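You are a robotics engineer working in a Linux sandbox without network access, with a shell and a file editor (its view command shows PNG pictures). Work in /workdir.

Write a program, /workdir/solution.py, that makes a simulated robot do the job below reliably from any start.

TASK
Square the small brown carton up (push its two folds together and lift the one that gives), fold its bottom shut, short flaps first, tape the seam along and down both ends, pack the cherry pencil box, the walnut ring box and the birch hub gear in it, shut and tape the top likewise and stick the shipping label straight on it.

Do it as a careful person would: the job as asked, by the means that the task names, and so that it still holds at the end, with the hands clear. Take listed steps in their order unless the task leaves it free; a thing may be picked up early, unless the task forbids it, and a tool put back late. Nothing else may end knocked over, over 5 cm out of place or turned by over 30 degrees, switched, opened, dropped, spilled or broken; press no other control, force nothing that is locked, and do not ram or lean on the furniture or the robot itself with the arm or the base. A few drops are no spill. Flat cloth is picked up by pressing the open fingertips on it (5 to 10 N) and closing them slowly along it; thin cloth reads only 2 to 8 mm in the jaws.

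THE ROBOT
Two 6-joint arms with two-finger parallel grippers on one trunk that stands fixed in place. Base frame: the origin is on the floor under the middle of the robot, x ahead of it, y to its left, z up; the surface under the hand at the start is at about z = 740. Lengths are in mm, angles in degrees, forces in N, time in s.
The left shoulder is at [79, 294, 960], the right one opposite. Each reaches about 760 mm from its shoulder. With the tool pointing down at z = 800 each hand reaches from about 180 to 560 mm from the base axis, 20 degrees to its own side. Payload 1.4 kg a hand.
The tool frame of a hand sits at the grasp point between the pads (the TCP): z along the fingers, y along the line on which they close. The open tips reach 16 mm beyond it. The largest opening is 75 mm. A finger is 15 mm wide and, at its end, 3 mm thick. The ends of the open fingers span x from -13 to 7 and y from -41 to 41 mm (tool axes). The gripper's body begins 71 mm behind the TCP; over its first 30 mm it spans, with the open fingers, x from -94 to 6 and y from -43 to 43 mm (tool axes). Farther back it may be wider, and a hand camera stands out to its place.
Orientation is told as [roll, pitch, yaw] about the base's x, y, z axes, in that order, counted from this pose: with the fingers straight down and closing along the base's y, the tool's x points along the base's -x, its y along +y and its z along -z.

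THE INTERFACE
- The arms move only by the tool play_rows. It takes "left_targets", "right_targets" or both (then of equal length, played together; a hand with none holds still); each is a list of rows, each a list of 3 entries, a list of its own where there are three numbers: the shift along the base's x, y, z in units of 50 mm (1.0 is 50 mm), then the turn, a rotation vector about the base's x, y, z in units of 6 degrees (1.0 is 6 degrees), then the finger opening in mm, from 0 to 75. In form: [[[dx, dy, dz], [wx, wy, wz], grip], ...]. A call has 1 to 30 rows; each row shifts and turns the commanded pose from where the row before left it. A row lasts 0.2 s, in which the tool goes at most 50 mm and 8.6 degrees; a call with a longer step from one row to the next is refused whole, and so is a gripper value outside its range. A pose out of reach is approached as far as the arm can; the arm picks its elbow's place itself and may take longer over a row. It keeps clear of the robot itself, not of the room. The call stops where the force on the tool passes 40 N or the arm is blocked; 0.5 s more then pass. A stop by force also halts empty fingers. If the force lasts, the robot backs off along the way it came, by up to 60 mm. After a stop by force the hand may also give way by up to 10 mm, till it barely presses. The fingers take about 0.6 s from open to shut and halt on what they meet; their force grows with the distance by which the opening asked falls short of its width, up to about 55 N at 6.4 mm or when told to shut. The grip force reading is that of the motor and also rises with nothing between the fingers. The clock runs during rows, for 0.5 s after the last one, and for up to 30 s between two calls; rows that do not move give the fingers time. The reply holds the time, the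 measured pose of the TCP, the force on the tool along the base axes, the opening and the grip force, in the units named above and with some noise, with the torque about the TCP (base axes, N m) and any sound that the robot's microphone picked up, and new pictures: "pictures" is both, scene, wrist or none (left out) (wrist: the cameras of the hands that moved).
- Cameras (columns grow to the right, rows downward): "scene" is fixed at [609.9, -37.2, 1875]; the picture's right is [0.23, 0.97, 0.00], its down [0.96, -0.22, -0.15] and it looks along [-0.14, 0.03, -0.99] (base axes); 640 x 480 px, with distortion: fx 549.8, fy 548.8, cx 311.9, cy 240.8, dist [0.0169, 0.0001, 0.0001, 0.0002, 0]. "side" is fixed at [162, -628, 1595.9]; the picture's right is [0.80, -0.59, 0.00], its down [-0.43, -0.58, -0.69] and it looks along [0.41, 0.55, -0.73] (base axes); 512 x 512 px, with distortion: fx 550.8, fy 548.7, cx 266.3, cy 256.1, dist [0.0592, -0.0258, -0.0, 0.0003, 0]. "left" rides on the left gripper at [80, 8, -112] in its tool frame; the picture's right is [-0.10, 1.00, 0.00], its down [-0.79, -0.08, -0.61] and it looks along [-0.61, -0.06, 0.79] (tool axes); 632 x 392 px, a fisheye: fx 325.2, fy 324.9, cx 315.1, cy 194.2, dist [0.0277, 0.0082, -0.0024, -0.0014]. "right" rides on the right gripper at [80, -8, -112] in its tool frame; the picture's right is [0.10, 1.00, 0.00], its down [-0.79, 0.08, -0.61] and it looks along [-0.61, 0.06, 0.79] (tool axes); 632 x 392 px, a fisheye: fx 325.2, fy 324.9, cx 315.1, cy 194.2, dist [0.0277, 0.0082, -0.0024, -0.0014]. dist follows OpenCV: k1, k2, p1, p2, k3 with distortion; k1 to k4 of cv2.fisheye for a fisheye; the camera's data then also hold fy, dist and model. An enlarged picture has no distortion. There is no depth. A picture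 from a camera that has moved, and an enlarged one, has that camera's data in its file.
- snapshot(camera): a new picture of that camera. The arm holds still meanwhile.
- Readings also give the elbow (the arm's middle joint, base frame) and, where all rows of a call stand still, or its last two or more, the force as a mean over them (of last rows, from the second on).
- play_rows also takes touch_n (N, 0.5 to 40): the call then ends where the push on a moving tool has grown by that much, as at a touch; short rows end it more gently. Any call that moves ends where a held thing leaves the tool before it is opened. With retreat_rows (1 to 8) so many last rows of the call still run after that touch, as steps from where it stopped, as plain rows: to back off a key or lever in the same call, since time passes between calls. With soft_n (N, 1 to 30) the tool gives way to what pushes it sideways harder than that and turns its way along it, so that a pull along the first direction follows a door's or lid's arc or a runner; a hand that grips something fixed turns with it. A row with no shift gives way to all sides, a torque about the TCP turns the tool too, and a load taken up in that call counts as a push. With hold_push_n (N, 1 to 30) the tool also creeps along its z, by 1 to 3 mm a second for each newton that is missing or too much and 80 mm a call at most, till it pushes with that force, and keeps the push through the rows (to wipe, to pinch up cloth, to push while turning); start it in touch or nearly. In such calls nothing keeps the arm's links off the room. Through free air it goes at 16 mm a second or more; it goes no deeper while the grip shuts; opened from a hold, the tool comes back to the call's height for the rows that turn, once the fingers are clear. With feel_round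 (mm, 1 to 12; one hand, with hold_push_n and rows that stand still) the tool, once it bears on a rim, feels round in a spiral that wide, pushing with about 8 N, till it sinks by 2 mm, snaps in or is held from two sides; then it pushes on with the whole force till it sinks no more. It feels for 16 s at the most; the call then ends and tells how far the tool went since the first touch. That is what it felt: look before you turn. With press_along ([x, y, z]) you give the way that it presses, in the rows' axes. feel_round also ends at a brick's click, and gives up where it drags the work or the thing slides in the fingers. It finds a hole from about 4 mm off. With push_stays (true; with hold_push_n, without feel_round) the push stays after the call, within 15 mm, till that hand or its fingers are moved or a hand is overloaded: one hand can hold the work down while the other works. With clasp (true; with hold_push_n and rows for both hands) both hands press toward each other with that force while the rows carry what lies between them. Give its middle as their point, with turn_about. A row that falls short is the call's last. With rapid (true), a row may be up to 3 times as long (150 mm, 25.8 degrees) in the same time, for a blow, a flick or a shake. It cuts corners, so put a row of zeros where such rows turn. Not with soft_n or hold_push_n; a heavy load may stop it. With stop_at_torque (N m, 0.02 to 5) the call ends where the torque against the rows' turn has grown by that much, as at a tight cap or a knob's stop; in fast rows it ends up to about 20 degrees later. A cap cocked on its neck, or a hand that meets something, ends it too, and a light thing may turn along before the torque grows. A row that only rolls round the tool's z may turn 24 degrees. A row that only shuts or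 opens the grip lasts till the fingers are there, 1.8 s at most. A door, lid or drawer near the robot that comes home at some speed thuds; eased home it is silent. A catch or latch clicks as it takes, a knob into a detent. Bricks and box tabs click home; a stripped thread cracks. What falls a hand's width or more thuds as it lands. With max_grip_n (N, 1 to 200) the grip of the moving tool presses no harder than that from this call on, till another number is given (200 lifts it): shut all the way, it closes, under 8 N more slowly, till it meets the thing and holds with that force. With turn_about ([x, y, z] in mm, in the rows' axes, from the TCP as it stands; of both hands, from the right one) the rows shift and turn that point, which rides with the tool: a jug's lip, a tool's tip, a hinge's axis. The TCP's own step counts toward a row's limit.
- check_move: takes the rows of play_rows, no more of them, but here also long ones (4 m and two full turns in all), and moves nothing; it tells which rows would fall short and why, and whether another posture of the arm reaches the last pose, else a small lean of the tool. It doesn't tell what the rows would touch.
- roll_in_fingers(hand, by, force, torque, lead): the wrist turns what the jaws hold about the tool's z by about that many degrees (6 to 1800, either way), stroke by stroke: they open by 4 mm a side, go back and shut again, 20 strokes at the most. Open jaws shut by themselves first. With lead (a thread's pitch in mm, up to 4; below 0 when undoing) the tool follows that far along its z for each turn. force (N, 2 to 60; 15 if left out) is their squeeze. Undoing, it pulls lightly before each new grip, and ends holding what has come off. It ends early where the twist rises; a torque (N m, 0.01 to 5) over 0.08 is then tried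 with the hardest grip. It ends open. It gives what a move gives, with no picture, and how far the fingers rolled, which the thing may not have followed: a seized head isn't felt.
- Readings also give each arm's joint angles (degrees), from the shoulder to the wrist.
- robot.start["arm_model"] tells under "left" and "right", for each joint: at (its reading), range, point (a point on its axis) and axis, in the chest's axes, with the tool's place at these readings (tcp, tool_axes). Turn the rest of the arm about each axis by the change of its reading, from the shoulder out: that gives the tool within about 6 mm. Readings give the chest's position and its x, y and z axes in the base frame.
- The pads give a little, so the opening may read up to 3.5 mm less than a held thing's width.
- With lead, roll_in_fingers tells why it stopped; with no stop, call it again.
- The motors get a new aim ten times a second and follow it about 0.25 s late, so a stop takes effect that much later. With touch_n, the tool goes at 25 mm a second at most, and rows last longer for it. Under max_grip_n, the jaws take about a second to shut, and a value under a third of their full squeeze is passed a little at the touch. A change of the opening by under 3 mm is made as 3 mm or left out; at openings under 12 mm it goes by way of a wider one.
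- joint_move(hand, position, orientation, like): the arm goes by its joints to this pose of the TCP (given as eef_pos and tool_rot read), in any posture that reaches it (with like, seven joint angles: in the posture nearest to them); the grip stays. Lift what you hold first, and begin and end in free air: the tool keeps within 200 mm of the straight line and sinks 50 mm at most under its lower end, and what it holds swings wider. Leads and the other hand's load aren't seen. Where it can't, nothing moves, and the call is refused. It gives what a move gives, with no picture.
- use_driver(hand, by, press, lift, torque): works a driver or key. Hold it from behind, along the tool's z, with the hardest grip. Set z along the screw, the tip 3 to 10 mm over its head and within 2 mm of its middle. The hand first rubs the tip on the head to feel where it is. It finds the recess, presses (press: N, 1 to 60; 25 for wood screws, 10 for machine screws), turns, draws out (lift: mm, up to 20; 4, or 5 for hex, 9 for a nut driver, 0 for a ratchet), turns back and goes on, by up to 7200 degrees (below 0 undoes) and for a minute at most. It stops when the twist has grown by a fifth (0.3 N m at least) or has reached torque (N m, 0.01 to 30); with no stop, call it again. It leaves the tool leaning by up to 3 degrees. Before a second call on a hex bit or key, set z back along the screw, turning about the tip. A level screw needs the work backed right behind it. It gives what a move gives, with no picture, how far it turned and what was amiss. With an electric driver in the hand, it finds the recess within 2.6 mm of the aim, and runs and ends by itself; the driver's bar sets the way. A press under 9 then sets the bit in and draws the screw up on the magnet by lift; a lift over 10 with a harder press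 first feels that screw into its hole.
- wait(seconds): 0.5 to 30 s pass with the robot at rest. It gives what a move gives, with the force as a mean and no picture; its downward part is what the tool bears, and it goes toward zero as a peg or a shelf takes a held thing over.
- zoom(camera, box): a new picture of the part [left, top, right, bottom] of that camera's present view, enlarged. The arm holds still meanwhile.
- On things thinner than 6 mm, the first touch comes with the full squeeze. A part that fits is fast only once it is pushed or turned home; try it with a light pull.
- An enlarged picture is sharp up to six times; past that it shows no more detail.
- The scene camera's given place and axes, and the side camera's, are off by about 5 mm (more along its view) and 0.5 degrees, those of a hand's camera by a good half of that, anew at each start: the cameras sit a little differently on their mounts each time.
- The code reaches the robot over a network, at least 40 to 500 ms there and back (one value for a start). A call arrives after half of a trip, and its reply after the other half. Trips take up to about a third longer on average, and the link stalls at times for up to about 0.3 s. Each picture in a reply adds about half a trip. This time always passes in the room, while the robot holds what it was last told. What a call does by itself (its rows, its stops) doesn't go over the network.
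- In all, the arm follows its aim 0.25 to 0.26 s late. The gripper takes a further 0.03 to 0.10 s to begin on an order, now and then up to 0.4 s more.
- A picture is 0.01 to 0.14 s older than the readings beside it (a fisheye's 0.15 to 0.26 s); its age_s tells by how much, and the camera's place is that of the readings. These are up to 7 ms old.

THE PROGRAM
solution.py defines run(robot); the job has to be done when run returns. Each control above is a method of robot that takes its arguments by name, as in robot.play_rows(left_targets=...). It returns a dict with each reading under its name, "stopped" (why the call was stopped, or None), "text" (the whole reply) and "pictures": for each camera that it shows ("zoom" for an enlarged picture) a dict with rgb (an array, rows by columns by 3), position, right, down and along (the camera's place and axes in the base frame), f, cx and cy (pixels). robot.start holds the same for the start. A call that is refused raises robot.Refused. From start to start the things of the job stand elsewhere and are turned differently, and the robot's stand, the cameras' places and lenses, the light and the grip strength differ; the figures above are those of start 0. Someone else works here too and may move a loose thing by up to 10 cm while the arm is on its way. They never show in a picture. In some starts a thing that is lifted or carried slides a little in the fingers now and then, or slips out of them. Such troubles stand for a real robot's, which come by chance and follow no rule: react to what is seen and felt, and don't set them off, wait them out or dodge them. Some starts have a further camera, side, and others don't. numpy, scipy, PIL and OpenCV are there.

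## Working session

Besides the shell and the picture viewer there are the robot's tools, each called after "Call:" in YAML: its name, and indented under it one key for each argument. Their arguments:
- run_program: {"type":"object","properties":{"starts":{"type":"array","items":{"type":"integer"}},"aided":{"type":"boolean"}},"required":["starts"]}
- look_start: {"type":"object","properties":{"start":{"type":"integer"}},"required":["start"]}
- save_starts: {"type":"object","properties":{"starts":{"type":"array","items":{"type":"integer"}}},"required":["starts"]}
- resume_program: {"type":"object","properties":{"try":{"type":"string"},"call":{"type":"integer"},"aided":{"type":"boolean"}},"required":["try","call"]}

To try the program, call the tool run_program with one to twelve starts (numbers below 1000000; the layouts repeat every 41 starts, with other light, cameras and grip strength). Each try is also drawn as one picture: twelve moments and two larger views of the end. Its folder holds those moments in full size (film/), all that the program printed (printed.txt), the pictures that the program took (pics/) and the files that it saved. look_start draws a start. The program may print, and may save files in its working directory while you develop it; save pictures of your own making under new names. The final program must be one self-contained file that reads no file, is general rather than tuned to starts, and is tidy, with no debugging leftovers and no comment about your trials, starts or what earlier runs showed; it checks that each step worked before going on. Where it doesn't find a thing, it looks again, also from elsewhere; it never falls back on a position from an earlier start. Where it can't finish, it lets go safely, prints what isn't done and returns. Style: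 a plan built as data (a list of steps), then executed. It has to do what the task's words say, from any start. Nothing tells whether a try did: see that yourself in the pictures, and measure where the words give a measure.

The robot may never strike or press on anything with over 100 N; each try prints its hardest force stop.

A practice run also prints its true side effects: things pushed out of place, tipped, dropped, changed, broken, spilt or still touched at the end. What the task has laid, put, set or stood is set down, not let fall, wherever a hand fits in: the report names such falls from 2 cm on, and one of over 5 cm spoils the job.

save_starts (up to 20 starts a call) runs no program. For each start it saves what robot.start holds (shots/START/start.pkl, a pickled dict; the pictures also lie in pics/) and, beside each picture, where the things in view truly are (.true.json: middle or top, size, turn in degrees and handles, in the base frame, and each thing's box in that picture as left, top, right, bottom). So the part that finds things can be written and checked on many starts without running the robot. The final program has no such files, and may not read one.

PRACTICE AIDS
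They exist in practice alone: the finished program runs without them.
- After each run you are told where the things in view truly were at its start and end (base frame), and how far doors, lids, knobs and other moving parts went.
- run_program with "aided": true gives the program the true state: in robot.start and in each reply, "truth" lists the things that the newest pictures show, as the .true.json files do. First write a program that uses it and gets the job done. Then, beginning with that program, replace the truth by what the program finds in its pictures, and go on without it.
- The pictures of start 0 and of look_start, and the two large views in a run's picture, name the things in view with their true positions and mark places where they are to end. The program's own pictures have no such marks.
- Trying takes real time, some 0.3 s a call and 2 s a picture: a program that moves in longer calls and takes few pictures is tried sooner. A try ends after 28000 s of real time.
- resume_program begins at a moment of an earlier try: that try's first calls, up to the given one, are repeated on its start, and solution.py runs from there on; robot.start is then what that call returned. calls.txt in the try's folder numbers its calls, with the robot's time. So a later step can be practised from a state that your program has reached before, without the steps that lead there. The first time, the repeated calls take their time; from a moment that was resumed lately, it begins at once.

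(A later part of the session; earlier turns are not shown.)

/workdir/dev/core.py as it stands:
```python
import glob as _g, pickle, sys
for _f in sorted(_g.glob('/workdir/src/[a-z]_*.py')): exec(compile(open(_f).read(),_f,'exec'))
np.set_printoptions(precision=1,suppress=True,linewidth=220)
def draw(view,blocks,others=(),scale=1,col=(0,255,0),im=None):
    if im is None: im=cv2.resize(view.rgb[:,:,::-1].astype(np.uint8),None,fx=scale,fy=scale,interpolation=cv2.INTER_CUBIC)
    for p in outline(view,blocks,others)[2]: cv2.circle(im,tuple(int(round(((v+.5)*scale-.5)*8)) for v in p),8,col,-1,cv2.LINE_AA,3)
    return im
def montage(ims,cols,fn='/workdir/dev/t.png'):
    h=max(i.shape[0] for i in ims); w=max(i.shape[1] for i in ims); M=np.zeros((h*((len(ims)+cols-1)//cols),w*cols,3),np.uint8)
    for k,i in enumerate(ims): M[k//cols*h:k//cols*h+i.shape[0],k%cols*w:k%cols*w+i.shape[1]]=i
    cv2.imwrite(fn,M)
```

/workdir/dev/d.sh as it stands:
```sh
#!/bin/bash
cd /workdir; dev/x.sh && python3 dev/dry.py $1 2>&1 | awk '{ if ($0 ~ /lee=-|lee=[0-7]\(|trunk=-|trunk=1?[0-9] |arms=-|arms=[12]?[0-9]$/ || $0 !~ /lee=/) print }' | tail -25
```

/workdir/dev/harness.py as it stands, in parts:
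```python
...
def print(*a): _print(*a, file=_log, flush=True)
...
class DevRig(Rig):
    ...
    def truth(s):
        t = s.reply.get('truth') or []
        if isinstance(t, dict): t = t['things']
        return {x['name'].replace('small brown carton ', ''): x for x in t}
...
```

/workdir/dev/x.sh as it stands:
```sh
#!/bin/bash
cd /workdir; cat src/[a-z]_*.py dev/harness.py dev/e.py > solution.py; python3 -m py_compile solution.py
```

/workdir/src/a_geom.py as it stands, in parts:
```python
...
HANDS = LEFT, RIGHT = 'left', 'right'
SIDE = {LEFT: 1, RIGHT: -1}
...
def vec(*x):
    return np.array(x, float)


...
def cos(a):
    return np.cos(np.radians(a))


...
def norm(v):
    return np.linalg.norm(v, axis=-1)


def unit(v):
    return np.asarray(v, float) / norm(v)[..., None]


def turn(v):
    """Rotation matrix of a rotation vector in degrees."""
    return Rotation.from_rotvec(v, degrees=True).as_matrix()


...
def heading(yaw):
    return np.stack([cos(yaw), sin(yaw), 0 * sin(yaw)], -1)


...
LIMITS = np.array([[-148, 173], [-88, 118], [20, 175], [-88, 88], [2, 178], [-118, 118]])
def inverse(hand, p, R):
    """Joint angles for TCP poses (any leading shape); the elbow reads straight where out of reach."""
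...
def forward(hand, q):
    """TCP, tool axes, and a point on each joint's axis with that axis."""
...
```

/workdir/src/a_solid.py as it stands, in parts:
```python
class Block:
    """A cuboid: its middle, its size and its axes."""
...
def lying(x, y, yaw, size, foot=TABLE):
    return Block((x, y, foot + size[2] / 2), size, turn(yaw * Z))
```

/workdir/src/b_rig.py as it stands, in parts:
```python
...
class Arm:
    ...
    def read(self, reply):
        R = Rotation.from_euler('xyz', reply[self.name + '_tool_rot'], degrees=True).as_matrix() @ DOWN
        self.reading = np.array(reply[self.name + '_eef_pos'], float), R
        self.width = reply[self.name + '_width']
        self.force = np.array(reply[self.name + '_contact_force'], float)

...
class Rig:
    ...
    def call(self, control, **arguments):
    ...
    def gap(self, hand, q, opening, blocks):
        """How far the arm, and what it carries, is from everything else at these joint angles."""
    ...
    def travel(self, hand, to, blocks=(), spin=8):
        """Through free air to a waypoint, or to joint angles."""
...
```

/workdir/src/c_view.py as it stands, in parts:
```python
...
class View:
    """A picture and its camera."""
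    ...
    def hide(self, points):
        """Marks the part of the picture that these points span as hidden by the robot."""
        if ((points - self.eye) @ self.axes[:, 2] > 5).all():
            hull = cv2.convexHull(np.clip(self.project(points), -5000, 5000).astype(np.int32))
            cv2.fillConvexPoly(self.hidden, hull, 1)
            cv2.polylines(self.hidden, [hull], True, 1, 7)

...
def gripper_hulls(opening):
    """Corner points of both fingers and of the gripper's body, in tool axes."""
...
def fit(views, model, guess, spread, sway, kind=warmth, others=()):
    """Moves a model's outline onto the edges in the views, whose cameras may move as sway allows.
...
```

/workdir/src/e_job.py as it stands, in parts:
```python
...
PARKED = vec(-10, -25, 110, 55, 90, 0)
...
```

```bash
cd /workdir
for f in dev/cal1.py dev/cal2.py dev/cal4.py; do echo "## $f"; cat $f; done; ls -d runs/045*; sed -n '/^def exp/,$p' runs/045_start22/solution.py 2>/dev/null | head -30
```

```text
## dev/cal1.py
exec(open('/workdir/dev/core.py').read())
out={}; ims=[]
for st in (22,36,39,21):
    data=pickle.load(open(f'/workdir/runs/045_start{st}/cal.pkl','rb')); T=data[0][2]
    x=T['small brown carton']; yaw=x['yaw']; C=np.array(x['centre'])+75*heading(yaw)
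    blocks=[Block((C[0],C[1],745.5),(370,253,7),turn(yaw*Z)@turn(-0.8*Y))]+[lying(*T[k]['centre'][:2],T[k]['yaw'],T[k]['size']) for k in ('cherry pencil box','walnut ring box') if k in T]
    out[st]=[]
    for h,pic,d in data[1:]:
        v=View(pic); q=inverse(h,d['tcp'],d['R']); [v.hide(d['tcp']+p@d['R'].T) for p in gripper_hulls(75)]; W=warmth(v.rgb)
        sc=lambda y:[(v.moved(y[:3],y[3:]),W,blocks,())]
        y,cov,good=fit(sc,np.zeros(6),[12,12,12,4,4,4],(30,20,14,9,5,3,2))
        out[st].append((h,q,y,cov,good,v.eye,d))
        if 0: print(h[0],q.round(),y,np.sqrt(np.diag(cov)),round(good,2),(np.array(d['q'])[[0,1,3,4,5,6]]).round())
        if st==22 and len(out[st])%4==0: im=draw(v,blocks,col=(0,0,255)); im[v.hidden>0,0]=160; ims.append(draw(v.moved(y[:3],y[3:]),blocks,im=im))
pickle.dump(out,open('/workdir/dev/cal1.pkl','wb')); montage(ims[:6],3)
## dev/cal2.py
exec(open('/workdir/dev/core.py').read())
np.set_printoptions(precision=2,suppress=True,linewidth=220)
out=pickle.load(open('/workdir/dev/cal1.pkl','rb'))
def torques(h,q):
    p,R,O,A=forward(h,q); com=p+R@vec(-35,0,-105)
    t=lambda c,n:np.r_[(np.cross(A,c-O)@Z)[:n]*-1,np.zeros(6-n)]/1000
    return t(com,6)*8+t(O[4],4)*4+t(O[3],3)*7+t(O[2],2)*12
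def jac(h,q,eye):
    p,R,O,A=forward(h,q); return np.vstack([np.cross(A,eye-O).T*np.pi/180,A.T]),R
keys=[(st,h) for st in out for h in HANDS]
def solve(feat,nf,show=True,perarm=None):
    rows=[];ys=[];n=len(keys); per=12+(nf if perarm is not None else 0); N=nf+per*n
    for st in out:
        for h,q,y,cov,good,eye,d in out[st]:
            if good<0.55: continue
            J,R=jac(h,q,eye); k=nf+per*keys.index((st,h)); M=np.zeros((6,N)); F=J@feat(h,q,d); M[:,:nf]=F; M[:,k:k+6]=J; M[:3,k+6:k+9]=R; M[3:,k+9:k+12]=R
            if perarm is not None: M[:,k+12:k+per]=F
            Wt=np.linalg.inv(np.linalg.cholesky(cov*0.5+np.diag([1,1,1,.03,.03,.03]))); rows.append(Wt@M); ys.append(Wt@y)
    pr=np.r_[np.full(nf,20.),np.tile(np.r_[[2,2,2,2,2,2,2,2,2,.25,.25,.25],[] if perarm is None else perarm],n)]
    A=np.array(rows); b=np.array(ys); w=np.ones(len(b))
    for it in range(8):
        H=np.einsum('k,kia,kib->ab',w,A,A)+np.diag(pr**-2); x=np.linalg.solve(H,np.einsum('k,kia,ki->a',w,A,b)); r=((A@x-b)**2).sum(1); w=1/(1+r/20)
    print('median chi2',np.median(r).round(1),'n',len(r)); print(' shared',x[:nf].reshape(-1,6),'\n  +-',np.sqrt(np.diag(np.linalg.inv(H)))[:nf].reshape(-1,6))
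    if show:
        for i,k in enumerate(keys): print('  ',k,x[nf+per*i:nf+per*(i+1)])
    return x
if __name__=='__main__':
    solve(lambda h,q,d:np.zeros((6,0)),0,False)
    solve(lambda h,q,d:np.diag(torques(h,q)),6)
    solve(lambda h,q,d:np.c_[np.diag(torques(h,q)),np.diag(np.tanh(torques(h,q)/0.1))],12,False)
    solve(lambda h,q,d:np.c_[np.diag(torques(h,q)),np.diag(np.sign(d['lag']))],12,False)
    solve(lambda h,q,d:np.c_[np.diag(torques(h,q)),np.diag(q/100)],12,False)
    print(np.array([torques(h,q) for h,q,*_ in out[22]]).T[:,:16])
## dev/cal4.py
__name__='x'; exec(open('/workdir/dev/cal2.py').read())
def skew(v): return np.array([[0,-v[2],v[1]],[v[2],0,-v[0]],[-v[1],v[0],0]])
def cols(h,q,d,eye):
    J,R=jac(h,q,eye); p,_,O,A=forward(h,q); t=torques(h,q); z=np.zeros((3,3)); k=np.pi/180
    rot=lambda ax,o:np.vstack([np.cross(ax.T,eye-o).T*k,ax])
    tr=lambda ax:np.vstack([ax,0*ax])
    return dict(off=J,comp=J*t,play=J*(d['lag']/STICTION),tooltr=tr(R),camrot=rot(R,eye),basetr=tr(np.eye(3)),baserot=rot(np.eye(3),O[0]),
      toolrot=rot(R,p),links=tr(np.c_[unit(O[2]-O[1]),unit(O[3]-O[2]),unit(O[4]-O[3])]),sin=J*sin(q),cos=J*cos(q),slope=J*(q-vec(30,15,105,35,90,0))/57,
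      foretw=rot(unit(O[3]-O[2])[:,None],O[3]),table=np.c_[tr(np.eye(3)[:,:2]),rot(Z[:,None],vec(430,-80,740))])
D={}
for st in out:
    for h,q,y,cov,good,eye,d in out[st]:
        if good>0.6: D.setdefault((st,h),[]).append((cols(h,q,d,eye),y,cov*0.5+np.diag([1,1,1,.02,.02,.02]),eye,d))
SH=dict(comp=vec(0,.04,-.2,1.0,.85,0),play=vec(-.12,-.2,.14,-.5,-.62,-.73))
def system(L,pri):
    A=np.array([np.hstack([c[k]*np.asarray(s) for k,s in pri.items()]) for c,*_ in L]); b=np.array([y-sum(c[k]@v for k,v in SH.items()) for c,y,*_ in L]); return A,b
def evidence(pri,show=False):
    tot=0
    for key,L in D.items():
        A,b=system(L,pri); Wt=np.array([np.linalg.inv(np.linalg.cholesky(l[2])) for l in L]); A=Wt@A; b=(Wt@b[...,None])[...,0]; w=np.ones(len(b))
        for it in range(6):
            H=np.einsum('k,kia,kib->ab',w,A,A)+np.eye(A.shape[2]); x=np.linalg.solve(H,np.einsum('k,kia,ki->a',w,A,b)); r=((A@x-b)**2).sum(1); w=1/(1+r/20)
        tot+=(20*np.log(1+r/20)).sum()+x@x+np.linalg.slogdet(H)[1]
        if show:
            i=0; o=''
            for k,s in pri.items(): n=L[0][0][k].shape[1]; o+=f' {k}{np.round(x[i:i+n]*s,1)}'; i+=n
            print(key,round(np.median(r),1),o)
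    return round(tot)
P=dict(off=vec(1.2,1,1.2,2,2,2),tooltr=2.,camrot=.25,table=vec(.5,.5,.3))
if __name__=='x':
  print('base',evidence(P))
  for k,s in dict(tooltr=6.,basetr=6.,baserot=1.,toolrot=1.,links=6.,slope=1.,foretw=1.,play=vec(.1,.1,.1,.3,.3,.3),comp=vec(0,.05,.1,.7,.7,0)).items(): print(k,evidence({**P,k:s}))
  print('sincos',evidence({**P,'sin':1.,'cos':1.}))
  P2={**P,'play':vec(.1,.1,.1,.3,.3,.3)}
  for k,s in dict(tooltr=6.,basetr=6.,baserot=1.,toolrot=1.,links=6.,slope=1.,foretw=1.,comp=vec(0,.05,.1,.7,.7,0)).items(): print('play+',k,evidence({**P2,k:s}))
  evidence({**P2,'tooltr':6.,'basetr':6.,'links':6.},True)
runs/045_start21
runs/045_start22
runs/045_start36
runs/045_start39
def exp(robot):
    b = DevRig(robot); T=b.truth(); 
    if 'DRY' in globals(): C=vec(445,0,740)
    else:
        x=T['small brown carton']; C=np.array(x['centre'])+75*heading(x['yaw'])
    PARK={h:inverse(h,vec(300,450*SIDE[h],1060),tool(35*SIDE[h],25)) for h in HANDS}
    blocks=[Block((750,0,900),(400,1200,700)),Block((400,0,770),(700,1400,110)),Block((400,800,900),(900,400,700))]
    rs=np.random.default_rng(int(C[0])); data=[]
    for h in HANDS: b.travel(h,PARK[h])
    if 'DRY' not in globals(): b.call('snapshot',camera='scene'); data.append(('scene',b.reply['pictures']['scene'],b.truth()))
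    for h in HANDS:
        q=rs.uniform(LIMITS[:,0]+8,LIMITS[:,1]-8,(400000,6)); q[:,0]=rs.uniform(-10,65,len(q)); q[:,1]=rs.uniform(-20,65,len(q))
        p,R,_,_=forward(h,q); eye=p+R@vec(80,8*SIDE[h],-112); al=R@vec(-.61,0,.79); d=C-eye
        ok=((unit(d)*al).sum(-1)>cos(14))&(norm(d)>260)&(norm(d)<520)&(d[:,2]<-0.55*norm(d))&(R[:,2,2]<0.1); q=q[ok]; q=q[b.gap(h,q,75,blocks)>25][:400]
        pick=[0]
        for k in range(15): pick.append(np.min([norm(q-q[i]) for i in pick],0).argmax())
        q=list(q[pick]); 
        while q:
            e=q.pop(int(np.argmin([norm(x-b.arms[h].q) for x in q])))
            try: b.travel(h,e,blocks)
            except Fault as f: print(f); continue
            if 'DRY' in globals(): continue
            r=b.reply; pic=b.call('snapshot',camera=h)['pictures'][h]; a=b.arms[h]
            data.append((h,pic,dict(q=r[h+'_joint angles'],tcp=a.tcp,R=a.R,goal=e,lag=a.lag)))
        b.travel(h,PARK[h],blocks)
    pickle.dump(data,open('cal.pkl','wb'))
```

```bash
cd /workdir && cat > dev/e.py <<'E'
def exp(robot):
    b = DevRig(robot); T=b.truth(); 
    if 'DRY' in globals(): C=vec(445,0,740)
    else:
        x=T['small brown carton']; C=np.array(x['centre'])+75*heading(x['yaw'])
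    blocks=[Block((750,0,900),(400,1200,700)),Block((400,0,770),(700,1400,110)),Block((400,800,900),(900,400,700))]
    rs=np.random.default_rng(int(C[0])); data=[]
    for h in HANDS: b.travel(h,PARKED)
    if 'DRY' not in globals(): b.call('snapshot',camera='scene'); data.append(('scene',b.reply['pictures']['scene'],b.truth()))
    for h in HANDS:
        q=rs.uniform(LIMITS[:,0]+8,LIMITS[:,1]-8,(400000,6)); q[:,0]=rs.uniform(-10,65,len(q)); q[:,1]=rs.uniform(-20,65,len(q))
        p,R,_,_=forward(h,q); eye=p+R@vec(80,8*SIDE[h],-112); al=R@vec(-.61,0,.79); d=C-eye
        ok=((unit(d)*al).sum(-1)>cos(14))&(norm(d)>260)&(norm(d)<520)&(d[:,2]<-0.55*norm(d))&(R[:,2,2]<0.1); q=q[ok]; q=q[b.gap(h,q,75,blocks)>25][:400]
        pick=[0]
        for k in range(17): pick.append(np.min([norm(q-q[i]) for i in pick],0).argmax())
        q=list(q[pick]); 
        while q:
            e=q.pop(int(np.argmin([norm(x-b.arms[h].q) for x in q])))
            try: b.travel(h,e,blocks)
            except Fault as f: print(f); continue
            if 'DRY' in globals(): continue
            a=b.arms[h]; r0=a.reading; b.call('wait',seconds=1.0); r=b.reply; pic=b.call('snapshot',camera=h)['pictures'][h]
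            data.append((h,pic,dict(q=r[h+'_joint angles'],tcp=a.reading[0],R=a.reading[1],r0=r0,sent=a.sent,goal=e,lag=a.lag)))
        b.travel(h,PARKED,blocks)
    pickle.dump(data,open('cal.pkl','wb'))
E
dev/d.sh
```

```text
(no output)
```

Call:
run_program:
  starts: [21,22,36,39,0,24]
  aided: true

```text
start 21: the program ran to its end; ended at 193 s after 113 calls; force stops 0; side effects: none; picture: runs/055_start21/film.png
truly, at the start (base frame, mm): small brown carton middle [343.0, -37.0, 742.0], turned -65.0 degrees; cherry pencil box middle [534.0, 260.0, 757.0], turned -96.0 degrees; small brown carton inside top [302.0, -55.0, 818.0], turned -65.0 degrees; walnut ring box middle [360.0, 180.0, 760.0], turned -51.0 degrees; birch hub gear middle [577.0, 67.0, 754.0], turned 18.0 degrees; shipping label middle [653.0, -371.0, 815.0], turned -72.0 degrees; small brown carton left bottom flap middle [251.0, -41.0, 748.0], turned to 0.0 degrees (shut 90.0, open 0.0); small brown carton front bottom flap middle [262.0, -74.0, 742.0], turned to 0.0 degrees (shut 90.0, open 0.0); small brown carton left wall middle [328.0, -5.0, 748.0], turned to 2.0 degrees (shut 90.0, open 0.0); small brown carton back bottom flap middle [325.0, -210.0, 751.0], turned to 0.0 degrees (shut 90.0, open 0.0); small brown carton back wall middle [406.0, -172.0, 751.0], turned to 178.0 degrees (shut 90.0, open 0.0); small brown carton right bottom flap middle [344.0, -240.0, 744.0], turned to -0.0 degrees (shut 90.0, open 0.0); small brown carton left top flap middle [405.0, 31.0, 748.0], turned to 0.0 degrees (shut 90.0, open 0.0); small brown carton front top flap middle [423.0, 1.0, 742.0], turned to 0.0 degrees (shut 90.0, open 0.0); small brown carton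 right wall middle [421.0, -204.0, 744.0], turned to 2.0 degrees (shut 90.0, open 0.0); small brown carton back top flap middle [486.0, -135.0, 751.0], turned to 0.0 degrees (shut 90.0, open 0.0)
truly, at the end (base frame, mm): small brown carton middle [343.0, -37.0, 742.0], turned -65.0 degrees; cherry pencil box middle [534.0, 260.0, 757.0], turned -96.0 degrees; small brown carton inside top [302.0, -55.0, 818.0], turned -65.0 degrees; walnut ring box middle [360.0, 180.0, 760.0], turned -51.0 degrees; birch hub gear middle [577.0, 67.0, 754.0], turned 18.0 degrees; shipping label middle [653.0, -371.0, 815.0], turned -72.0 degrees; small brown carton right bottom flap middle [344.0, -240.0, 744.0], turned to -0.0 degrees (shut 90.0, open 0.0); red tape gun middle [417.0, -455.0, 769.0], turned -16.0 degrees; small brown carton back bottom flap middle [325.0, -210.0, 751.0], turned to 0.0 degrees (shut 90.0, open 0.0); small brown carton right wall middle [421.0, -204.0, 744.0], turned to 2.0 degrees (shut 90.0, open 0.0); small brown carton back wall middle [406.0, -172.0, 751.0], turned to 178.0 degrees (shut 90.0, open 0.0); small brown carton right top flap middle [498.0, -168.0, 744.0], turned to -0.0 degrees (shut 90.0, open 0.0); small brown carton back top flap middle [486.0, -135.0, 751.0], turned to 0.0 degrees (shut 90.0, open 0.0); small brown carton front bottom flap middle [262.0, -74.0, 742.0], turned to 0.0 degrees (shut 90.0, open 0.0)
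truly, parts that move: small brown carton left bottom flap turns from 90 (shut) to 0 (open) degrees: 0 at the start, 0 to 0 on the way, 0 at the end; small brown carton front bottom flap turns from 90 (shut) to 0 (open) degrees: 0 at the start, 0 to 0 on the way, 0 at the end; small brown carton left wall turns from 90 (shut) to 0 (open) degrees: 2 at the start, 2 to 2 on the way, 2 at the end; small brown carton back bottom flap turns from 90 (shut) to 0 (open) degrees: 0 at the start, 0 to 0 on the way, 0 at the end; small brown carton back wall turns from 90 (shut) to 0 (open) degrees: 178 at the start, 178 to 178 on the way, 178 at the end; small brown carton right bottom flap turns from 90 (shut) to 0 (open) degrees: -0 at the start, -0 to -0 on the way, -0 at the end; small brown carton left top flap turns from 90 (shut) to 0 (open) degrees: 0 at the start, 0 to 0 on the way, 0 at the end; small brown carton front top flap turns from 90 (shut) to 0 (open) degrees: 0 at the start, 0 to 0 on the way, 0 at the end

start 22: the program ran to its end; ended at 211 s after 115 calls; force stops 0; side effects: none; picture: runs/055_start22/film.png
truly, at the start (base frame, mm): small brown carton middle [445.0, 52.0, 742.0], turned -90.0 degrees; cherry pencil box middle [417.0, 385.0, 757.0], turned -13.0 degrees; small brown carton inside top [400.0, 52.0, 818.0], turned -90.0 degrees; walnut ring box middle [461.0, 268.0, 760.0], turned 17.0 degrees; birch hub gear middle [591.0, 228.0, 754.0], turned -50.0 degrees; shipping label middle [590.0, -333.0, 815.0], turned -90.0 degrees; small brown carton back bottom flap middle [356.0, -98.0, 751.0], turned to 0.0 degrees (shut 90.0, open 0.0); small brown carton right bottom flap middle [360.0, -133.0, 744.0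], turned to -0.0 degrees (shut 90.0, open 0.0); small brown carton front bottom flap middle [356.0, 52.0, 742.0], turned to 0.0 degrees (shut 90.0, open 0.0); small brown carton back wall middle [445.0, -98.0, 751.0], turned to 178.0 degrees (shut 90.0, open 0.0); small brown carton left bottom flap middle [360.0, 87.0, 748.0], turned to 0.0 degrees (shut 90.0, open 0.0); small brown carton right wall middle [445.0, -133.0, 744.0], turned to 2.0 degrees (shut 90.0, open 0.0); small brown carton left wall middle [445.0, 87.0, 748.0], turned to 2.0 degrees (shut 90.0, open 0.0); small brown carton back top flap middle [534.0, -98.0, 751.0], turned to 0.0 degrees (shut 90.0, open 0.0); small brown carton right top flap middle [530.0, -133.0, 744.0], turned to -0.0 degrees (shut 90.0, open 0.0); small brown carton front top flap middle [534.0, 52.0, 742.0], turned to 0.0 degrees (shut 90.0, open 0.0)
truly, at the end (base frame, mm): cherry pencil box middle [417.0, 385.0, 757.0], turned -13.0 degrees; small brown carton inside top [400.0, 52.0, 818.0], turned -90.0 degrees; walnut ring box middle [461.0, 268.0, 760.0], turned 17.0 degrees; birch hub gear middle [591.0, 228.0, 754.0], turned -50.0 degrees; shipping label middle [590.0, -333.0, 815.0], turned -90.0 degrees; red tape gun middle [439.0, -449.0, 769.0], turned 10.0 degrees; small brown carton right bottom flap middle [360.0, -133.0, 744.0], turned to -0.0 degrees (shut 90.0, open 0.0); small brown carton back bottom flap middle [356.0, -98.0, 751.0], turned to 0.0 degrees (shut 90.0, open 0.0); small brown carton right wall middle [445.0, -133.0, 744.0], turned to 2.0 degrees (shut 90.0, open 0.0); small brown carton left bottom flap middle [360.0, 87.0, 748.0], turned to 0.0 degrees (shut 90.0, open 0.0); label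 feeder middle [616.0, -333.0, 777.0], turned -90.0 degrees; small brown carton back wall middle [445.0, -98.0, 751.0], turned to 178.0 degrees (shut 90.0, open 0.0); small brown carton left wall middle [445.0, 87.0, 748.0], turned to 2.0 degrees (shut 90.0, open 0.0); small brown carton front bottom flap middle [356.0, 52.0, 742.0], turned to 0.0 degrees (shut 90.0, open 0.0); small brown carton right top flap middle [530.0, -133.0, 744.0], turned to -0.0 degrees (shut 90.0, open 0.0)
truly, parts that move: small brown carton back bottom flap turns from 90 (shut) to 0 (open) degrees: 0 at the start, 0 to 0 on the way, 0 at the end; small brown carton right bottom flap turns from 90 (shut) to 0 (open) degrees: -0 at the start, -0 to -0 on the way, -0 at the end; small brown carton front bottom flap turns from 90 (shut) to 0 (open) degrees: 0 at the start, 0 to 0 on the way, 0 at the end; small brown carton back wall turns from 90 (shut) to 0 (open) degrees: 178 at the start, 178 to 178 on the way, 178 at the end; small brown carton left bottom flap turns from 90 (shut) to 0 (open) degrees: 0 at the start, 0 to 0 on the way, 0 at the end; small brown carton right wall turns from 90 (shut) to 0 (open) degrees: 2 at the start, 2 to 2 on the way, 2 at the end; small brown carton left wall turns from 90 (shut) to 0 (open) degrees: 2 at the start, 2 to 2 on the way, 2 at the end; small brown carton back top flap turns from 90 (shut) to 0 (open) degrees: 0 at the start, 0 to 0 on the way, 0 at the end

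start 36: the program ran to its end; ended at 181 s after 113 calls; force stops 0; side effects: none; picture: runs/055_start36/film.png
truly, at the start (base frame, mm): small brown carton middle [430.0, -96.0, 742.0], turned -81.0 degrees; cherry pencil box middle [645.0, 235.0, 757.0], turned -148.0 degrees; small brown carton inside top [386.0, -103.0, 818.0], turned -81.0 degrees; walnut ring box middle [501.0, 92.0, 760.0], turned -78.0 degrees; birch hub gear middle [361.0, 263.0, 754.0], turned -3.0 degrees; shipping label middle [698.0, -463.0, 815.0], turned -70.0 degrees; small brown carton back bottom flap middle [366.0, -258.0, 751.0], turned to 0.0 degrees (shut 90.0, open 0.0); small brown carton front bottom flap middle [343.0, -109.0, 742.0], turned to 0.0 degrees (shut 90.0, open 0.0); small brown carton left bottom flap middle [341.0, -74.0, 748.0], turned to 0.0 degrees (shut 90.0, open 0.0); small brown carton back wall middle [453.0, -244.0, 751.0], turned to 178.0 degrees (shut 90.0, open 0.0); small brown carton right bottom flap middle [375.0, -292.0, 744.0], turned to -0.0 degrees (shut 90.0, open 0.0); small brown carton left wall middle [425.0, -61.0, 748.0], turned to 2.0 degrees (shut 90.0, open 0.0); small brown carton right wall middle [459.0, -279.0, 744.0], turned to 2.0 degrees (shut 90.0, open 0.0); small brown carton back top flap middle [541.0, -230.0, 751.0], turned to 0.0 degrees (shut 90.0, open 0.0); small brown carton front top flap middle [518.0, -82.0, 742.0], turned to 0.0 degrees (shut 90.0, open 0.0); small brown carton left top flap middle [509.0, -48.0, 748.0], turned to 0.0 degrees (shut 90.0, open 0.0)
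truly, at the end (base frame, mm): small brown carton middle [430.0, -96.0, 742.0], turned -81.0 degrees; cherry pencil box middle [645.0, 235.0, 757.0], turned -148.0 degrees; small brown carton inside top [386.0, -103.0, 818.0], turned -81.0 degrees; walnut ring box middle [501.0, 92.0, 760.0], turned -78.0 degrees; birch hub gear middle [361.0, 263.0, 754.0], turned -3.0 degrees; shipping label middle [698.0, -463.0, 815.0], turned -70.0 degrees; small brown carton back bottom flap middle [366.0, -258.0, 751.0], turned to 0.0 degrees (shut 90.0, open 0.0); small brown carton right bottom flap middle [375.0, -292.0, 744.0], turned to -0.0 degrees (shut 90.0, open 0.0); small brown carton right wall middle [459.0, -279.0, 744.0], turned to 2.0 degrees (shut 90.0, open 0.0); small brown carton back wall middle [453.0, -244.0, 751.0], turned to 178.0 degrees (shut 90.0, open 0.0); small brown carton right top flap middle [543.0, -266.0, 744.0], turned to -0.0 degrees (shut 90.0, open 0.0); small brown carton back top flap middle [541.0, -230.0, 751.0], turned to 0.0 degrees (shut 90.0, open 0.0); small brown carton front bottom flap middle [343.0, -109.0, 742.0], turned to 0.0 degrees (shut 90.0, open 0.0); red tape gun middle [483.0, -561.0, 769.0], turned 8.0 degrees; small brown carton left bottom flap middle [341.0, -74.0, 748.0], turned to 0.0 degrees (shut 90.0, open 0.0); small brown carton left wall middle [425.0, -61.0, 748.0], turned to 2.0 degrees (shut 90.0, open 0.0)
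truly, parts that move: small brown carton back bottom flap turns from 90 (shut) to 0 (open) degrees: 0 at the start, 0 to 0 on the way, 0 at the end; small brown carton front bottom flap turns from 90 (shut) to 0 (open) degrees: 0 at the start, 0 to 0 on the way, 0 at the end; small brown carton left bottom flap turns from 90 (shut) to 0 (open) degrees: 0 at the start, 0 to 0 on the way, 0 at the end; small brown carton back wall turns from 90 (shut) to 0 (open) degrees: 178 at the start, 178 to 178 on the way, 178 at the end; small brown carton right bottom flap turns from 90 (shut) to 0 (open) degrees: -0 at the start, -0 to -0 on the way, -0 at the end; small brown carton left wall turns from 90 (shut) to 0 (open) degrees: 2 at the start, 2 to 2 on the way, 2 at the end; small brown carton right wall turns from 90 (shut) to 0 (open) degrees: 2 at the start, 2 to 2 on the way, 2 at the end; small brown carton back top flap turns from 90 (shut) to 0 (open) degrees: 0 at the start, 0 to 0 on the way, 0 at the end

start 39: the program ran to its end; ended at 186 s after 114 calls; force stops 0; side effects: none; picture: runs/055_start39/film.png
truly, at the start (base frame, mm): small brown carton middle [460.0, -104.0, 742.0], turned -99.0 degrees; cherry pencil box middle [638.0, 187.0, 757.0], turned -101.0 degrees; small brown carton inside top [416.0, -96.0, 818.0], turned -99.0 degrees; walnut ring box middle [470.0, 175.0, 760.0], turned -179.0 degrees; birch hub gear middle [385.0, 106.0, 754.0], turned -161.0 degrees; shipping label middle [772.0, -398.0, 815.0], turned -107.0 degrees; small brown carton back bottom flap middle [348.0, -237.0, 751.0], turned to 0.0 degrees (shut 90.0, open 0.0); small brown carton right bottom flap middle [346.0, -272.0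, 744.0], turned to -0.0 degrees (shut 90.0, open 0.0); small brown carton back wall middle [436.0, -251.0, 751.0], turned to 178.0 degrees (shut 90.0, open 0.0); small brown carton front bottom flap middle [373.0, -89.0, 742.0], turned to 0.0 degrees (shut 90.0, open 0.0); small brown carton right wall middle [430.0, -286.0, 744.0], turned to 2.0 degrees (shut 90.0, open 0.0); small brown carton left bottom flap middle [382.0, -55.0, 748.0], turned to 0.0 degrees (shut 90.0, open 0.0); small brown carton left wall middle [466.0, -69.0, 748.0], turned to 2.0 degrees (shut 90.0, open 0.0); small brown carton back top flap middle [523.0, -266.0, 751.0], turned to 0.0 degrees (shut 90.0, open 0.0); small brown carton right top flap middle [514.0, -300.0, 744.0], turned to -0.0 degrees (shut 90.0, open 0.0); small brown carton front top flap middle [548.0, -118.0, 742.0], turned to 0.0 degrees (shut 90.0, open 0.0)
truly, at the end (base frame, mm): cherry pencil box middle [638.0, 187.0, 757.0], turned -101.0 degrees; small brown carton inside top [416.0, -96.0, 818.0], turned -99.0 degrees; walnut ring box middle [470.0, 175.0, 760.0], turned -179.0 degrees; birch hub gear middle [385.0, 106.0, 754.0], turned -161.0 degrees; shipping label middle [772.0, -398.0, 815.0], turned -107.0 degrees; small brown carton right bottom flap middle [346.0, -272.0, 744.0], turned to -0.0 degrees (shut 90.0, open 0.0); small brown carton back bottom flap middle [348.0, -237.0, 751.0], turned to 0.0 degrees (shut 90.0, open 0.0); small brown carton right wall middle [430.0, -286.0, 744.0], turned to 2.0 degrees (shut 90.0, open 0.0); small brown carton back wall middle [436.0, -251.0, 751.0], turned to 178.0 degrees (shut 90.0, open 0.0); small brown carton right top flap middle [514.0,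 -300.0, 744.0], turned to -0.0 degrees (shut 90.0, open 0.0); small brown carton back top flap middle [523.0, -266.0, 751.0], turned to 0.0 degrees (shut 90.0, open 0.0); small brown carton front bottom flap middle [373.0, -89.0, 742.0], turned to 0.0 degrees (shut 90.0, open 0.0); small brown carton left bottom flap middle [382.0, -55.0, 748.0], turned to 0.0 degrees (shut 90.0, open 0.0); red tape gun middle [526.0, -580.0, 769.0], turned 10.0 degrees
truly, parts that move: small brown carton back bottom flap turns from 90 (shut) to 0 (open) degrees: 0 at the start, 0 to 0 on the way, 0 at the end; small brown carton right bottom flap turns from 90 (shut) to 0 (open) degrees: -0 at the start, -0 to -0 on the way, -0 at the end; small brown carton back wall turns from 90 (shut) to 0 (open) degrees: 178 at the start, 178 to 178 on the way, 178 at the end; small brown carton front bottom flap turns from 90 (shut) to 0 (open) degrees: 0 at the start, 0 to 0 on the way, 0 at the end; small brown carton right wall turns from 90 (shut) to 0 (open) degrees: 2 at the start, 2 to 2 on the way, 2 at the end; small brown carton left bottom flap turns from 90 (shut) to 0 (open) degrees: 0 at the start, 0 to 0 on the way, 0 at the end; small brown carton left wall turns from 90 (shut) to 0 (open) degrees: 2 at the start, 2 to 2 on the way, 2 at the end; small brown carton back top flap turns from 90 (shut) to 0 (open) degrees: 0 at the start, 0 to 0 on the way, 0 at the end

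start 0: the program ran to its end; ended at 205 s after 114 calls; force stops 0; side effects: none; picture: runs/055_start0/film.png
truly, at the start (base frame, mm): small brown carton middle [480.0, 52.0, 742.0], turned -83.0 degrees; cherry pencil box middle [389.0, 367.0, 757.0], turned -107.0 degrees; small brown carton inside top [436.0, 47.0, 818.0], turned -83.0 degrees; walnut ring box middle [274.0, 105.0, 760.0], turned -179.0 degrees; birch hub gear middle [512.0, 337.0, 754.0], turned 19.0 degrees; shipping label middle [649.0, -378.0, 815.0], turned -116.0 degrees; small brown carton left bottom flap middle [391.0, 77.0, 748.0], turned to 0.0 degrees (shut 90.0, open 0.0); small brown carton back bottom flap middle [411.0, -107.0, 751.0], turned to 0.0 degrees (shut 90.0, open 0.0); small brown carton front bottom flap middle [392.0, 41.0, 742.0], turned to 0.0 degrees (shut 90.0, open 0.0); small brown carton right bottom flap middle [419.0, -142.0, 744.0], turned to -0.0 degrees (shut 90.0, open 0.0); small brown carton left wall middle [476.0, 87.0, 748.0], turned to 2.0 degrees (shut 90.0, open 0.0); small brown carton back wall middle [499.0, -96.0, 751.0], turned to 178.0 degrees (shut 90.0, open 0.0); small brown carton left top flap middle [560.0, 98.0, 748.0], turned to 0.0 degrees (shut 90.0, open 0.0); small brown carton right wall middle [503.0, -131.0, 744.0], turned to 2.0 degrees (shut 90.0, open 0.0); small brown carton front top flap middle [568.0, 64.0, 742.0], turned to 0.0 degrees (shut 90.0, open 0.0); small brown carton back top flap middle [587.0, -85.0, 751.0], turned to 0.0 degrees (shut 90.0, open 0.0)
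truly, at the end (base frame, mm): small brown carton middle [480.0, 52.0, 742.0], turned -83.0 degrees; cherry pencil box middle [389.0, 367.0, 757.0], turned -107.0 degrees; small brown carton inside top [436.0, 47.0, 818.0], turned -83.0 degrees; walnut ring box middle [274.0, 105.0, 760.0], turned -179.0 degrees; birch hub gear middle [512.0, 337.0, 754.0], turned 19.0 degrees; shipping label middle [649.0, -378.0, 815.0], turned -116.0 degrees; red tape gun middle [405.0, -470.0, 769.0], turned -4.0 degrees; small brown carton right bottom flap middle [419.0, -142.0, 744.0], turned to -0.0 degrees (shut 90.0, open 0.0); small brown carton back bottom flap middle [411.0, -107.0, 751.0], turned to 0.0 degrees (shut 90.0, open 0.0); small brown carton left bottom flap middle [391.0, 77.0, 748.0], turned to 0.0 degrees (shut 90.0, open 0.0); small brown carton left wall middle [476.0, 87.0, 748.0], turned to 2.0 degrees (shut 90.0, open 0.0); small brown carton right wall middle [503.0, -131.0, 744.0], turned to 2.0 degrees (shut 90.0, open 0.0); small brown carton front bottom flap middle [392.0, 41.0, 742.0], turned to 0.0 degrees (shut 90.0, open 0.0)
truly, parts that move: small brown carton left bottom flap turns from 90 (shut) to 0 (open) degrees: 0 at the start, 0 to 0 on the way, 0 at the end; small brown carton back bottom flap turns from 90 (shut) to 0 (open) degrees: 0 at the start, 0 to 0 on the way, 0 at the end; small brown carton front bottom flap turns from 90 (shut) to 0 (open) degrees: 0 at the start, 0 to 0 on the way, 0 at the end; small brown carton right bottom flap turns from 90 (shut) to 0 (open) degrees: -0 at the start, -0 to -0 on the way, -0 at the end; small brown carton left wall turns from 90 (shut) to 0 (open) degrees: 2 at the start, 2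 to 2 on the way, 2 at the end; small brown carton back wall turns from 90 (shut) to 0 (open) degrees: 178 at the start, 178 to 178 on the way, 178 at the end; small brown carton left top flap turns from 90 (shut) to 0 (open) degrees: 0 at the start, 0 to 0 on the way, 0 at the end; small brown carton right wall turns from 90 (shut) to 0 (open) degrees: 2 at the start, 2 to 2 on the way, 2 at the end

start 24: the program ran to its end; ended at 203 s after 113 calls; force stops 0; side effects: none; picture: runs/055_start24/film.png
truly, at the start (base frame, mm): small brown carton middle [379.0, 68.0, 742.0], turned -104.0 degrees; cherry pencil box middle [303.0, 347.0, 757.0], turned 4.0 degrees; small brown carton inside top [336.0, 79.0, 818.0], turned -104.0 degrees; walnut ring box middle [493.0, 299.0, 760.0], turned 91.0 degrees; birch hub gear middle [586.0, 112.0, 754.0], turned 115.0 degrees; shipping label middle [609.0, -320.0, 815.0], turned -79.0 degrees; small brown carton back bottom flap middle [255.0, -55.0, 751.0], turned to 0.0 degrees (shut 90.0, open 0.0); small brown carton right bottom flap middle [250.0, -90.0, 744.0], turned to -0.0 degrees (shut 90.0, open 0.0); small brown carton back wall middle [341.0, -77.0, 751.0], turned to 178.0 degrees (shut 90.0, open 0.0); small brown carton right wall middle [333.0, -111.0, 744.0], turned to 2.0 degrees (shut 90.0, open 0.0); small brown carton front bottom flap middle [293.0, 90.0, 742.0], turned to 0.0 degrees (shut 90.0, open 0.0); small brown carton back top flap middle [427.0, -99.0, 751.0], turned to 0.0 degrees (shut 90.0, open 0.0); small brown carton left bottom flap middle [305.0, 123.0, 748.0], turned to 0.0 degrees (shut 90.0, open 0.0); small brown carton right top flap middle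 [415.0, -132.0, 744.0], turned to -0.0 degrees (shut 90.0, open 0.0); small brown carton left wall middle [387.0, 102.0, 748.0], turned to 2.0 degrees (shut 90.0, open 0.0); small brown carton front top flap middle [465.0, 46.0, 742.0], turned to 0.0 degrees (shut 90.0, open 0.0)
truly, at the end (base frame, mm): cherry pencil box middle [303.0, 347.0, 757.0], turned 4.0 degrees; small brown carton inside top [336.0, 79.0, 818.0], turned -104.0 degrees; walnut ring box middle [493.0, 299.0, 760.0], turned 91.0 degrees; birch hub gear middle [586.0, 112.0, 754.0], turned 115.0 degrees; shipping label middle [609.0, -320.0, 815.0], turned -79.0 degrees; red tape gun middle [384.0, -457.0, 769.0], turned 13.0 degrees; small brown carton right top flap middle [415.0, -132.0, 744.0], turned to -0.0 degrees (shut 90.0, open 0.0); small brown carton right wall middle [333.0, -111.0, 744.0], turned to 2.0 degrees (shut 90.0, open 0.0); small brown carton left bottom flap middle [305.0, 123.0, 748.0], turned to 0.0 degrees (shut 90.0, open 0.0); small brown carton back top flap middle [427.0, -99.0, 751.0], turned to 0.0 degrees (shut 90.0, open 0.0); small brown carton back wall middle [341.0, -77.0, 751.0], turned to 178.0 degrees (shut 90.0, open 0.0); small brown carton right bottom flap middle [250.0, -90.0, 744.0], turned to -0.0 degrees (shut 90.0, open 0.0); small brown carton left wall middle [387.0, 102.0, 748.0], turned to 2.0 degrees (shut 90.0, open 0.0); label feeder middle [635.0, -315.0, 777.0], turned -79.0 degrees; small brown carton front bottom flap middle [293.0, 90.0, 742.0], turned to 0.0 degrees (shut 90.0, open 0.0); small brown carton back bottom flap middle [255.0, -55.0, 751.0], turned to 0.0 degrees (shut 90.0, open 0.0)
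truly, parts that move: small brown carton back bottom flap turns from 90 (shut) to 0 (open) degrees: 0 at the start, 0 to 0 on the way, 0 at the end; small brown carton right bottom flap turns from 90 (shut) to 0 (open) degrees: -0 at the start, -0 to -0 on the way, -0 at the end; small brown carton back wall turns from 90 (shut) to 0 (open) degrees: 178 at the start, 178 to 178 on the way, 178 at the end; small brown carton right wall turns from 90 (shut) to 0 (open) degrees: 2 at the start, 2 to 2 on the way, 2 at the end; small brown carton front bottom flap turns from 90 (shut) to 0 (open) degrees: 0 at the start, 0 to 0 on the way, 0 at the end; small brown carton back top flap turns from 90 (shut) to 0 (open) degrees: 0 at the start, 0 to 0 on the way, 0 at the end; small brown carton left bottom flap turns from 90 (shut) to 0 (open) degrees: 0 at the start, 0 to 0 on the way, 0 at the end; small brown carton right top flap turns from 90 (shut) to 0 (open) degrees: -0 at the start, -0 to -0 on the way, -0 at the end
```

```bash
cd /workdir && ls runs | tail -7
```

```text
054_start22
055_start0
055_start21
055_start22
055_start24
055_start36
055_start39
```

```bash
cd /workdir && cat > dev/cal1.py <<'E'
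exec(open('/workdir/dev/core.py').read())
out={}
for st in (22,36,39,21,0,24):
    data=pickle.load(open(f'/workdir/runs/055_start{st}/cal.pkl','rb')); T=data[0][2]
    x=T['small brown carton']; yaw=x['yaw']; C=np.array(x['centre'])+75*heading(yaw)
    blocks=[Block((C[0],C[1],745.5),(372,253,7),turn(yaw*Z)@turn(-0.8*Y))]+[lying(*T[k]['centre'][:2],T[k]['yaw'],T[k]['size']) for k in ('cherry pencil box','walnut ring box') if k in T]
    out[st]=[]; S=vec(12,12,12,3,3,3)
    for h,pic,d in data[1:]:
        v=View(pic); q=inverse(h,d['tcp'],d['R']); [v.hide(d['tcp']+p@d['R'].T) for p in gripper_hulls(75)]
        s,cov,cnt=fit([v],lambda n:blocks,np.zeros(1),np.ones(1),np.diag(S))
        out[st].append((h,q,s[1:]*S,cov[1:,1:]*np.outer(S,S),cnt[0,1]/max(cnt[0,0],1),v.eye,d))
    print(st,np.round([o[4] for o in out[st]],1))
pickle.dump(out,open('/workdir/dev/cal1.pkl','wb'))
E
python3 dev/cal1.py && sed -i 's/cov\*0.5+np.diag(\[1,1,1,.03,.03,.03\])/cov*0.3+np.diag([.3,.3,.3,.01,.01,.01])/; s/if good<0.55/if good<0.7/; s/^    print(np.array(\[torques.*$//' dev/cal2.py && python3 dev/cal2.py
```

```text
22 [0.9 1.  0.8 0.9 0.9 0.8 0.9 0.7 0.9 0.9 0.8 0.8 0.8 0.8 1.  1.  1.  1.  0.9 0.9 0.9 0.8 0.9 1.  0.9 0.9 0.9 1.  0.8 0.8 0.8 0.8 0.9 0.9 0.8 0.8]
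36 [0.8 0.8 0.9 0.9 1.  0.8 0.9 0.9 0.9 0.9 0.9 0.9 0.9 0.8 0.8 0.9 1.  1.  0.9 0.9 0.7 0.8 0.8 0.8 0.8 0.9 0.8 1.  0.8 0.8 0.8 0.9 0.7 1.  0.9 0.8]
39 [0.9 0.9 0.9 1.  1.  1.  1.  0.9 0.9 0.9 0.8 0.9 0.8 0.8 0.8 0.9 0.9 1.  0.9 0.9 0.8 0.9 0.9 0.9 0.9 0.8 0.9 1.  0.9 0.9 0.8 0.9 0.8 0.9 1.  0.8]
21 [0.9 0.8 0.8 0.8 0.9 0.8 0.8 0.8 0.9 0.8 0.8 0.9 0.9 0.9 1.  0.7 1.  0.9 0.9 1.  1.  0.9 1.  0.9 0.9 0.9 0.8 0.7 0.9 1.  0.9 0.8 0.8 1.  0.9 0.9]
0 [0.9 0.8 0.8 0.8 0.9 0.9 0.8 0.8 0.9 0.9 0.8 0.8 0.8 1.  1.  0.9 1.  0.8 0.9 0.9 0.8 0.8 0.9 0.8 1.  0.9 0.9 0.9 0.8 1.  0.9 0.9 1.  1.  0.8 0.9]
24 [0.9 0.9 1.  0.9 0.9 1.  0.7 0.7 0.9 0.7 0.8 0.8 0.9 1.  0.9 1.  0.9 1.  0.9 0.8 1.  0.8 0.7 0.8 0.8 0.8 0.7 0.9 0.9 0.9 0.8 0.7 0.9 0.8 0.8 0.9]
median chi2 32.3 n 214
 shared [] 
  +- []
median chi2 29.7 n 214
 shared [[ 0.    0.02  0.08  0.44  0.18 -1.94]] 
  +- [[20.    0.01  0.02  0.04  0.08  0.58]]
   (22, 'left') [-2.11  0.71 -1.87  4.48 -2.34 -1.31 -8.75  1.05  7.7  -0.88 -0.   -0.03]
   (22, 'right') [-1.23 -0.32  0.22  0.33 -1.37  1.93  4.06 -0.05 -3.67  0.25 -0.3   0.02]
   (36, 'left') [-0.25 -0.13 -0.31  1.22  0.98 -0.38 -1.33  2.03  3.52 -0.16  0.35 -0.07]
   (36, 'right') [-0.42  0.14 -1.91  3.08  0.72  1.27  0.74  1.05  2.4   0.23  0.03 -0.01]
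   (39, 'left') [-1.78  1.21 -1.22  3.06 -2.37 -0.91  0.33  3.13  0.47 -0.61 -0.41 -0.09]
   (39, 'right') [-1.31 -1.15  1.29 -2.3  -2.8  -0.43  5.13  1.01 -8.16  0.15 -0.06 -0.05]
   (21, 'left') [ 0.51  0.14 -1.02  0.07  0.65 -4.1   1.29 -2.28 -1.01  0.25 -0.01  0.14]
   (21, 'right') [-1.12 -0.33  0.53 -1.62 -2.59 -0.96  7.26  0.94 -5.76 -0.04 -0.06 -0.06]
   (0, 'left') [-1.46  1.24 -2.7   6.78  0.17 -1.55 -5.79 -2.14  8.08 -1.19 -0.04  0.08]
   (0, 'right') [ 0.07 -1.37  1.71 -2.8   0.05  1.94  0.79 -0.08 -2.02 -0.14 -0.34  0.03]
   (24, 'left') [ 0.22 -1.68  1.78 -3.88 -0.85 -0.95  4.59 -1.01 -6.66 -0.08  0.19  0.06]
   (24, 'right') [-0.83 -0.37 -0.19  0.76  0.19  0.31 -0.3  -0.81  5.41  0.64  0.04  0.03]
median chi2 29.2 n 214
 shared [[ 0.    0.02  0.07  0.32 -0.13 -8.54]
 [ 0.   -0.16 -0.26  0.09  0.1   0.71]] 
  +- [[20.    0.01  0.02  0.06  0.15 12.16]
 [20.    0.58  0.58  0.03  0.04  1.3 ]]
median chi2 28.4 n 214
 shared [[ 0.    0.03  0.06  0.43  0.18 -1.27]
 [-0.13 -0.09 -0.04 -0.07 -0.07 -0.05]] 
  +- [[20.    0.01  0.02  0.04  0.09  0.6 ]
 [ 0.01  0.01  0.01  0.02  0.02  0.02]]
median chi2 28.2 n 214
 shared [[ 0.    0.15 -0.02  0.63  0.69 -0.83]
 [ 0.04 -1.41  0.36  0.42  0.34  0.07]] 
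  +- [[20.    0.04  0.04  0.09  0.22  0.77]
 [ 0.06  0.52  0.11  0.14  0.14  0.03]]
```

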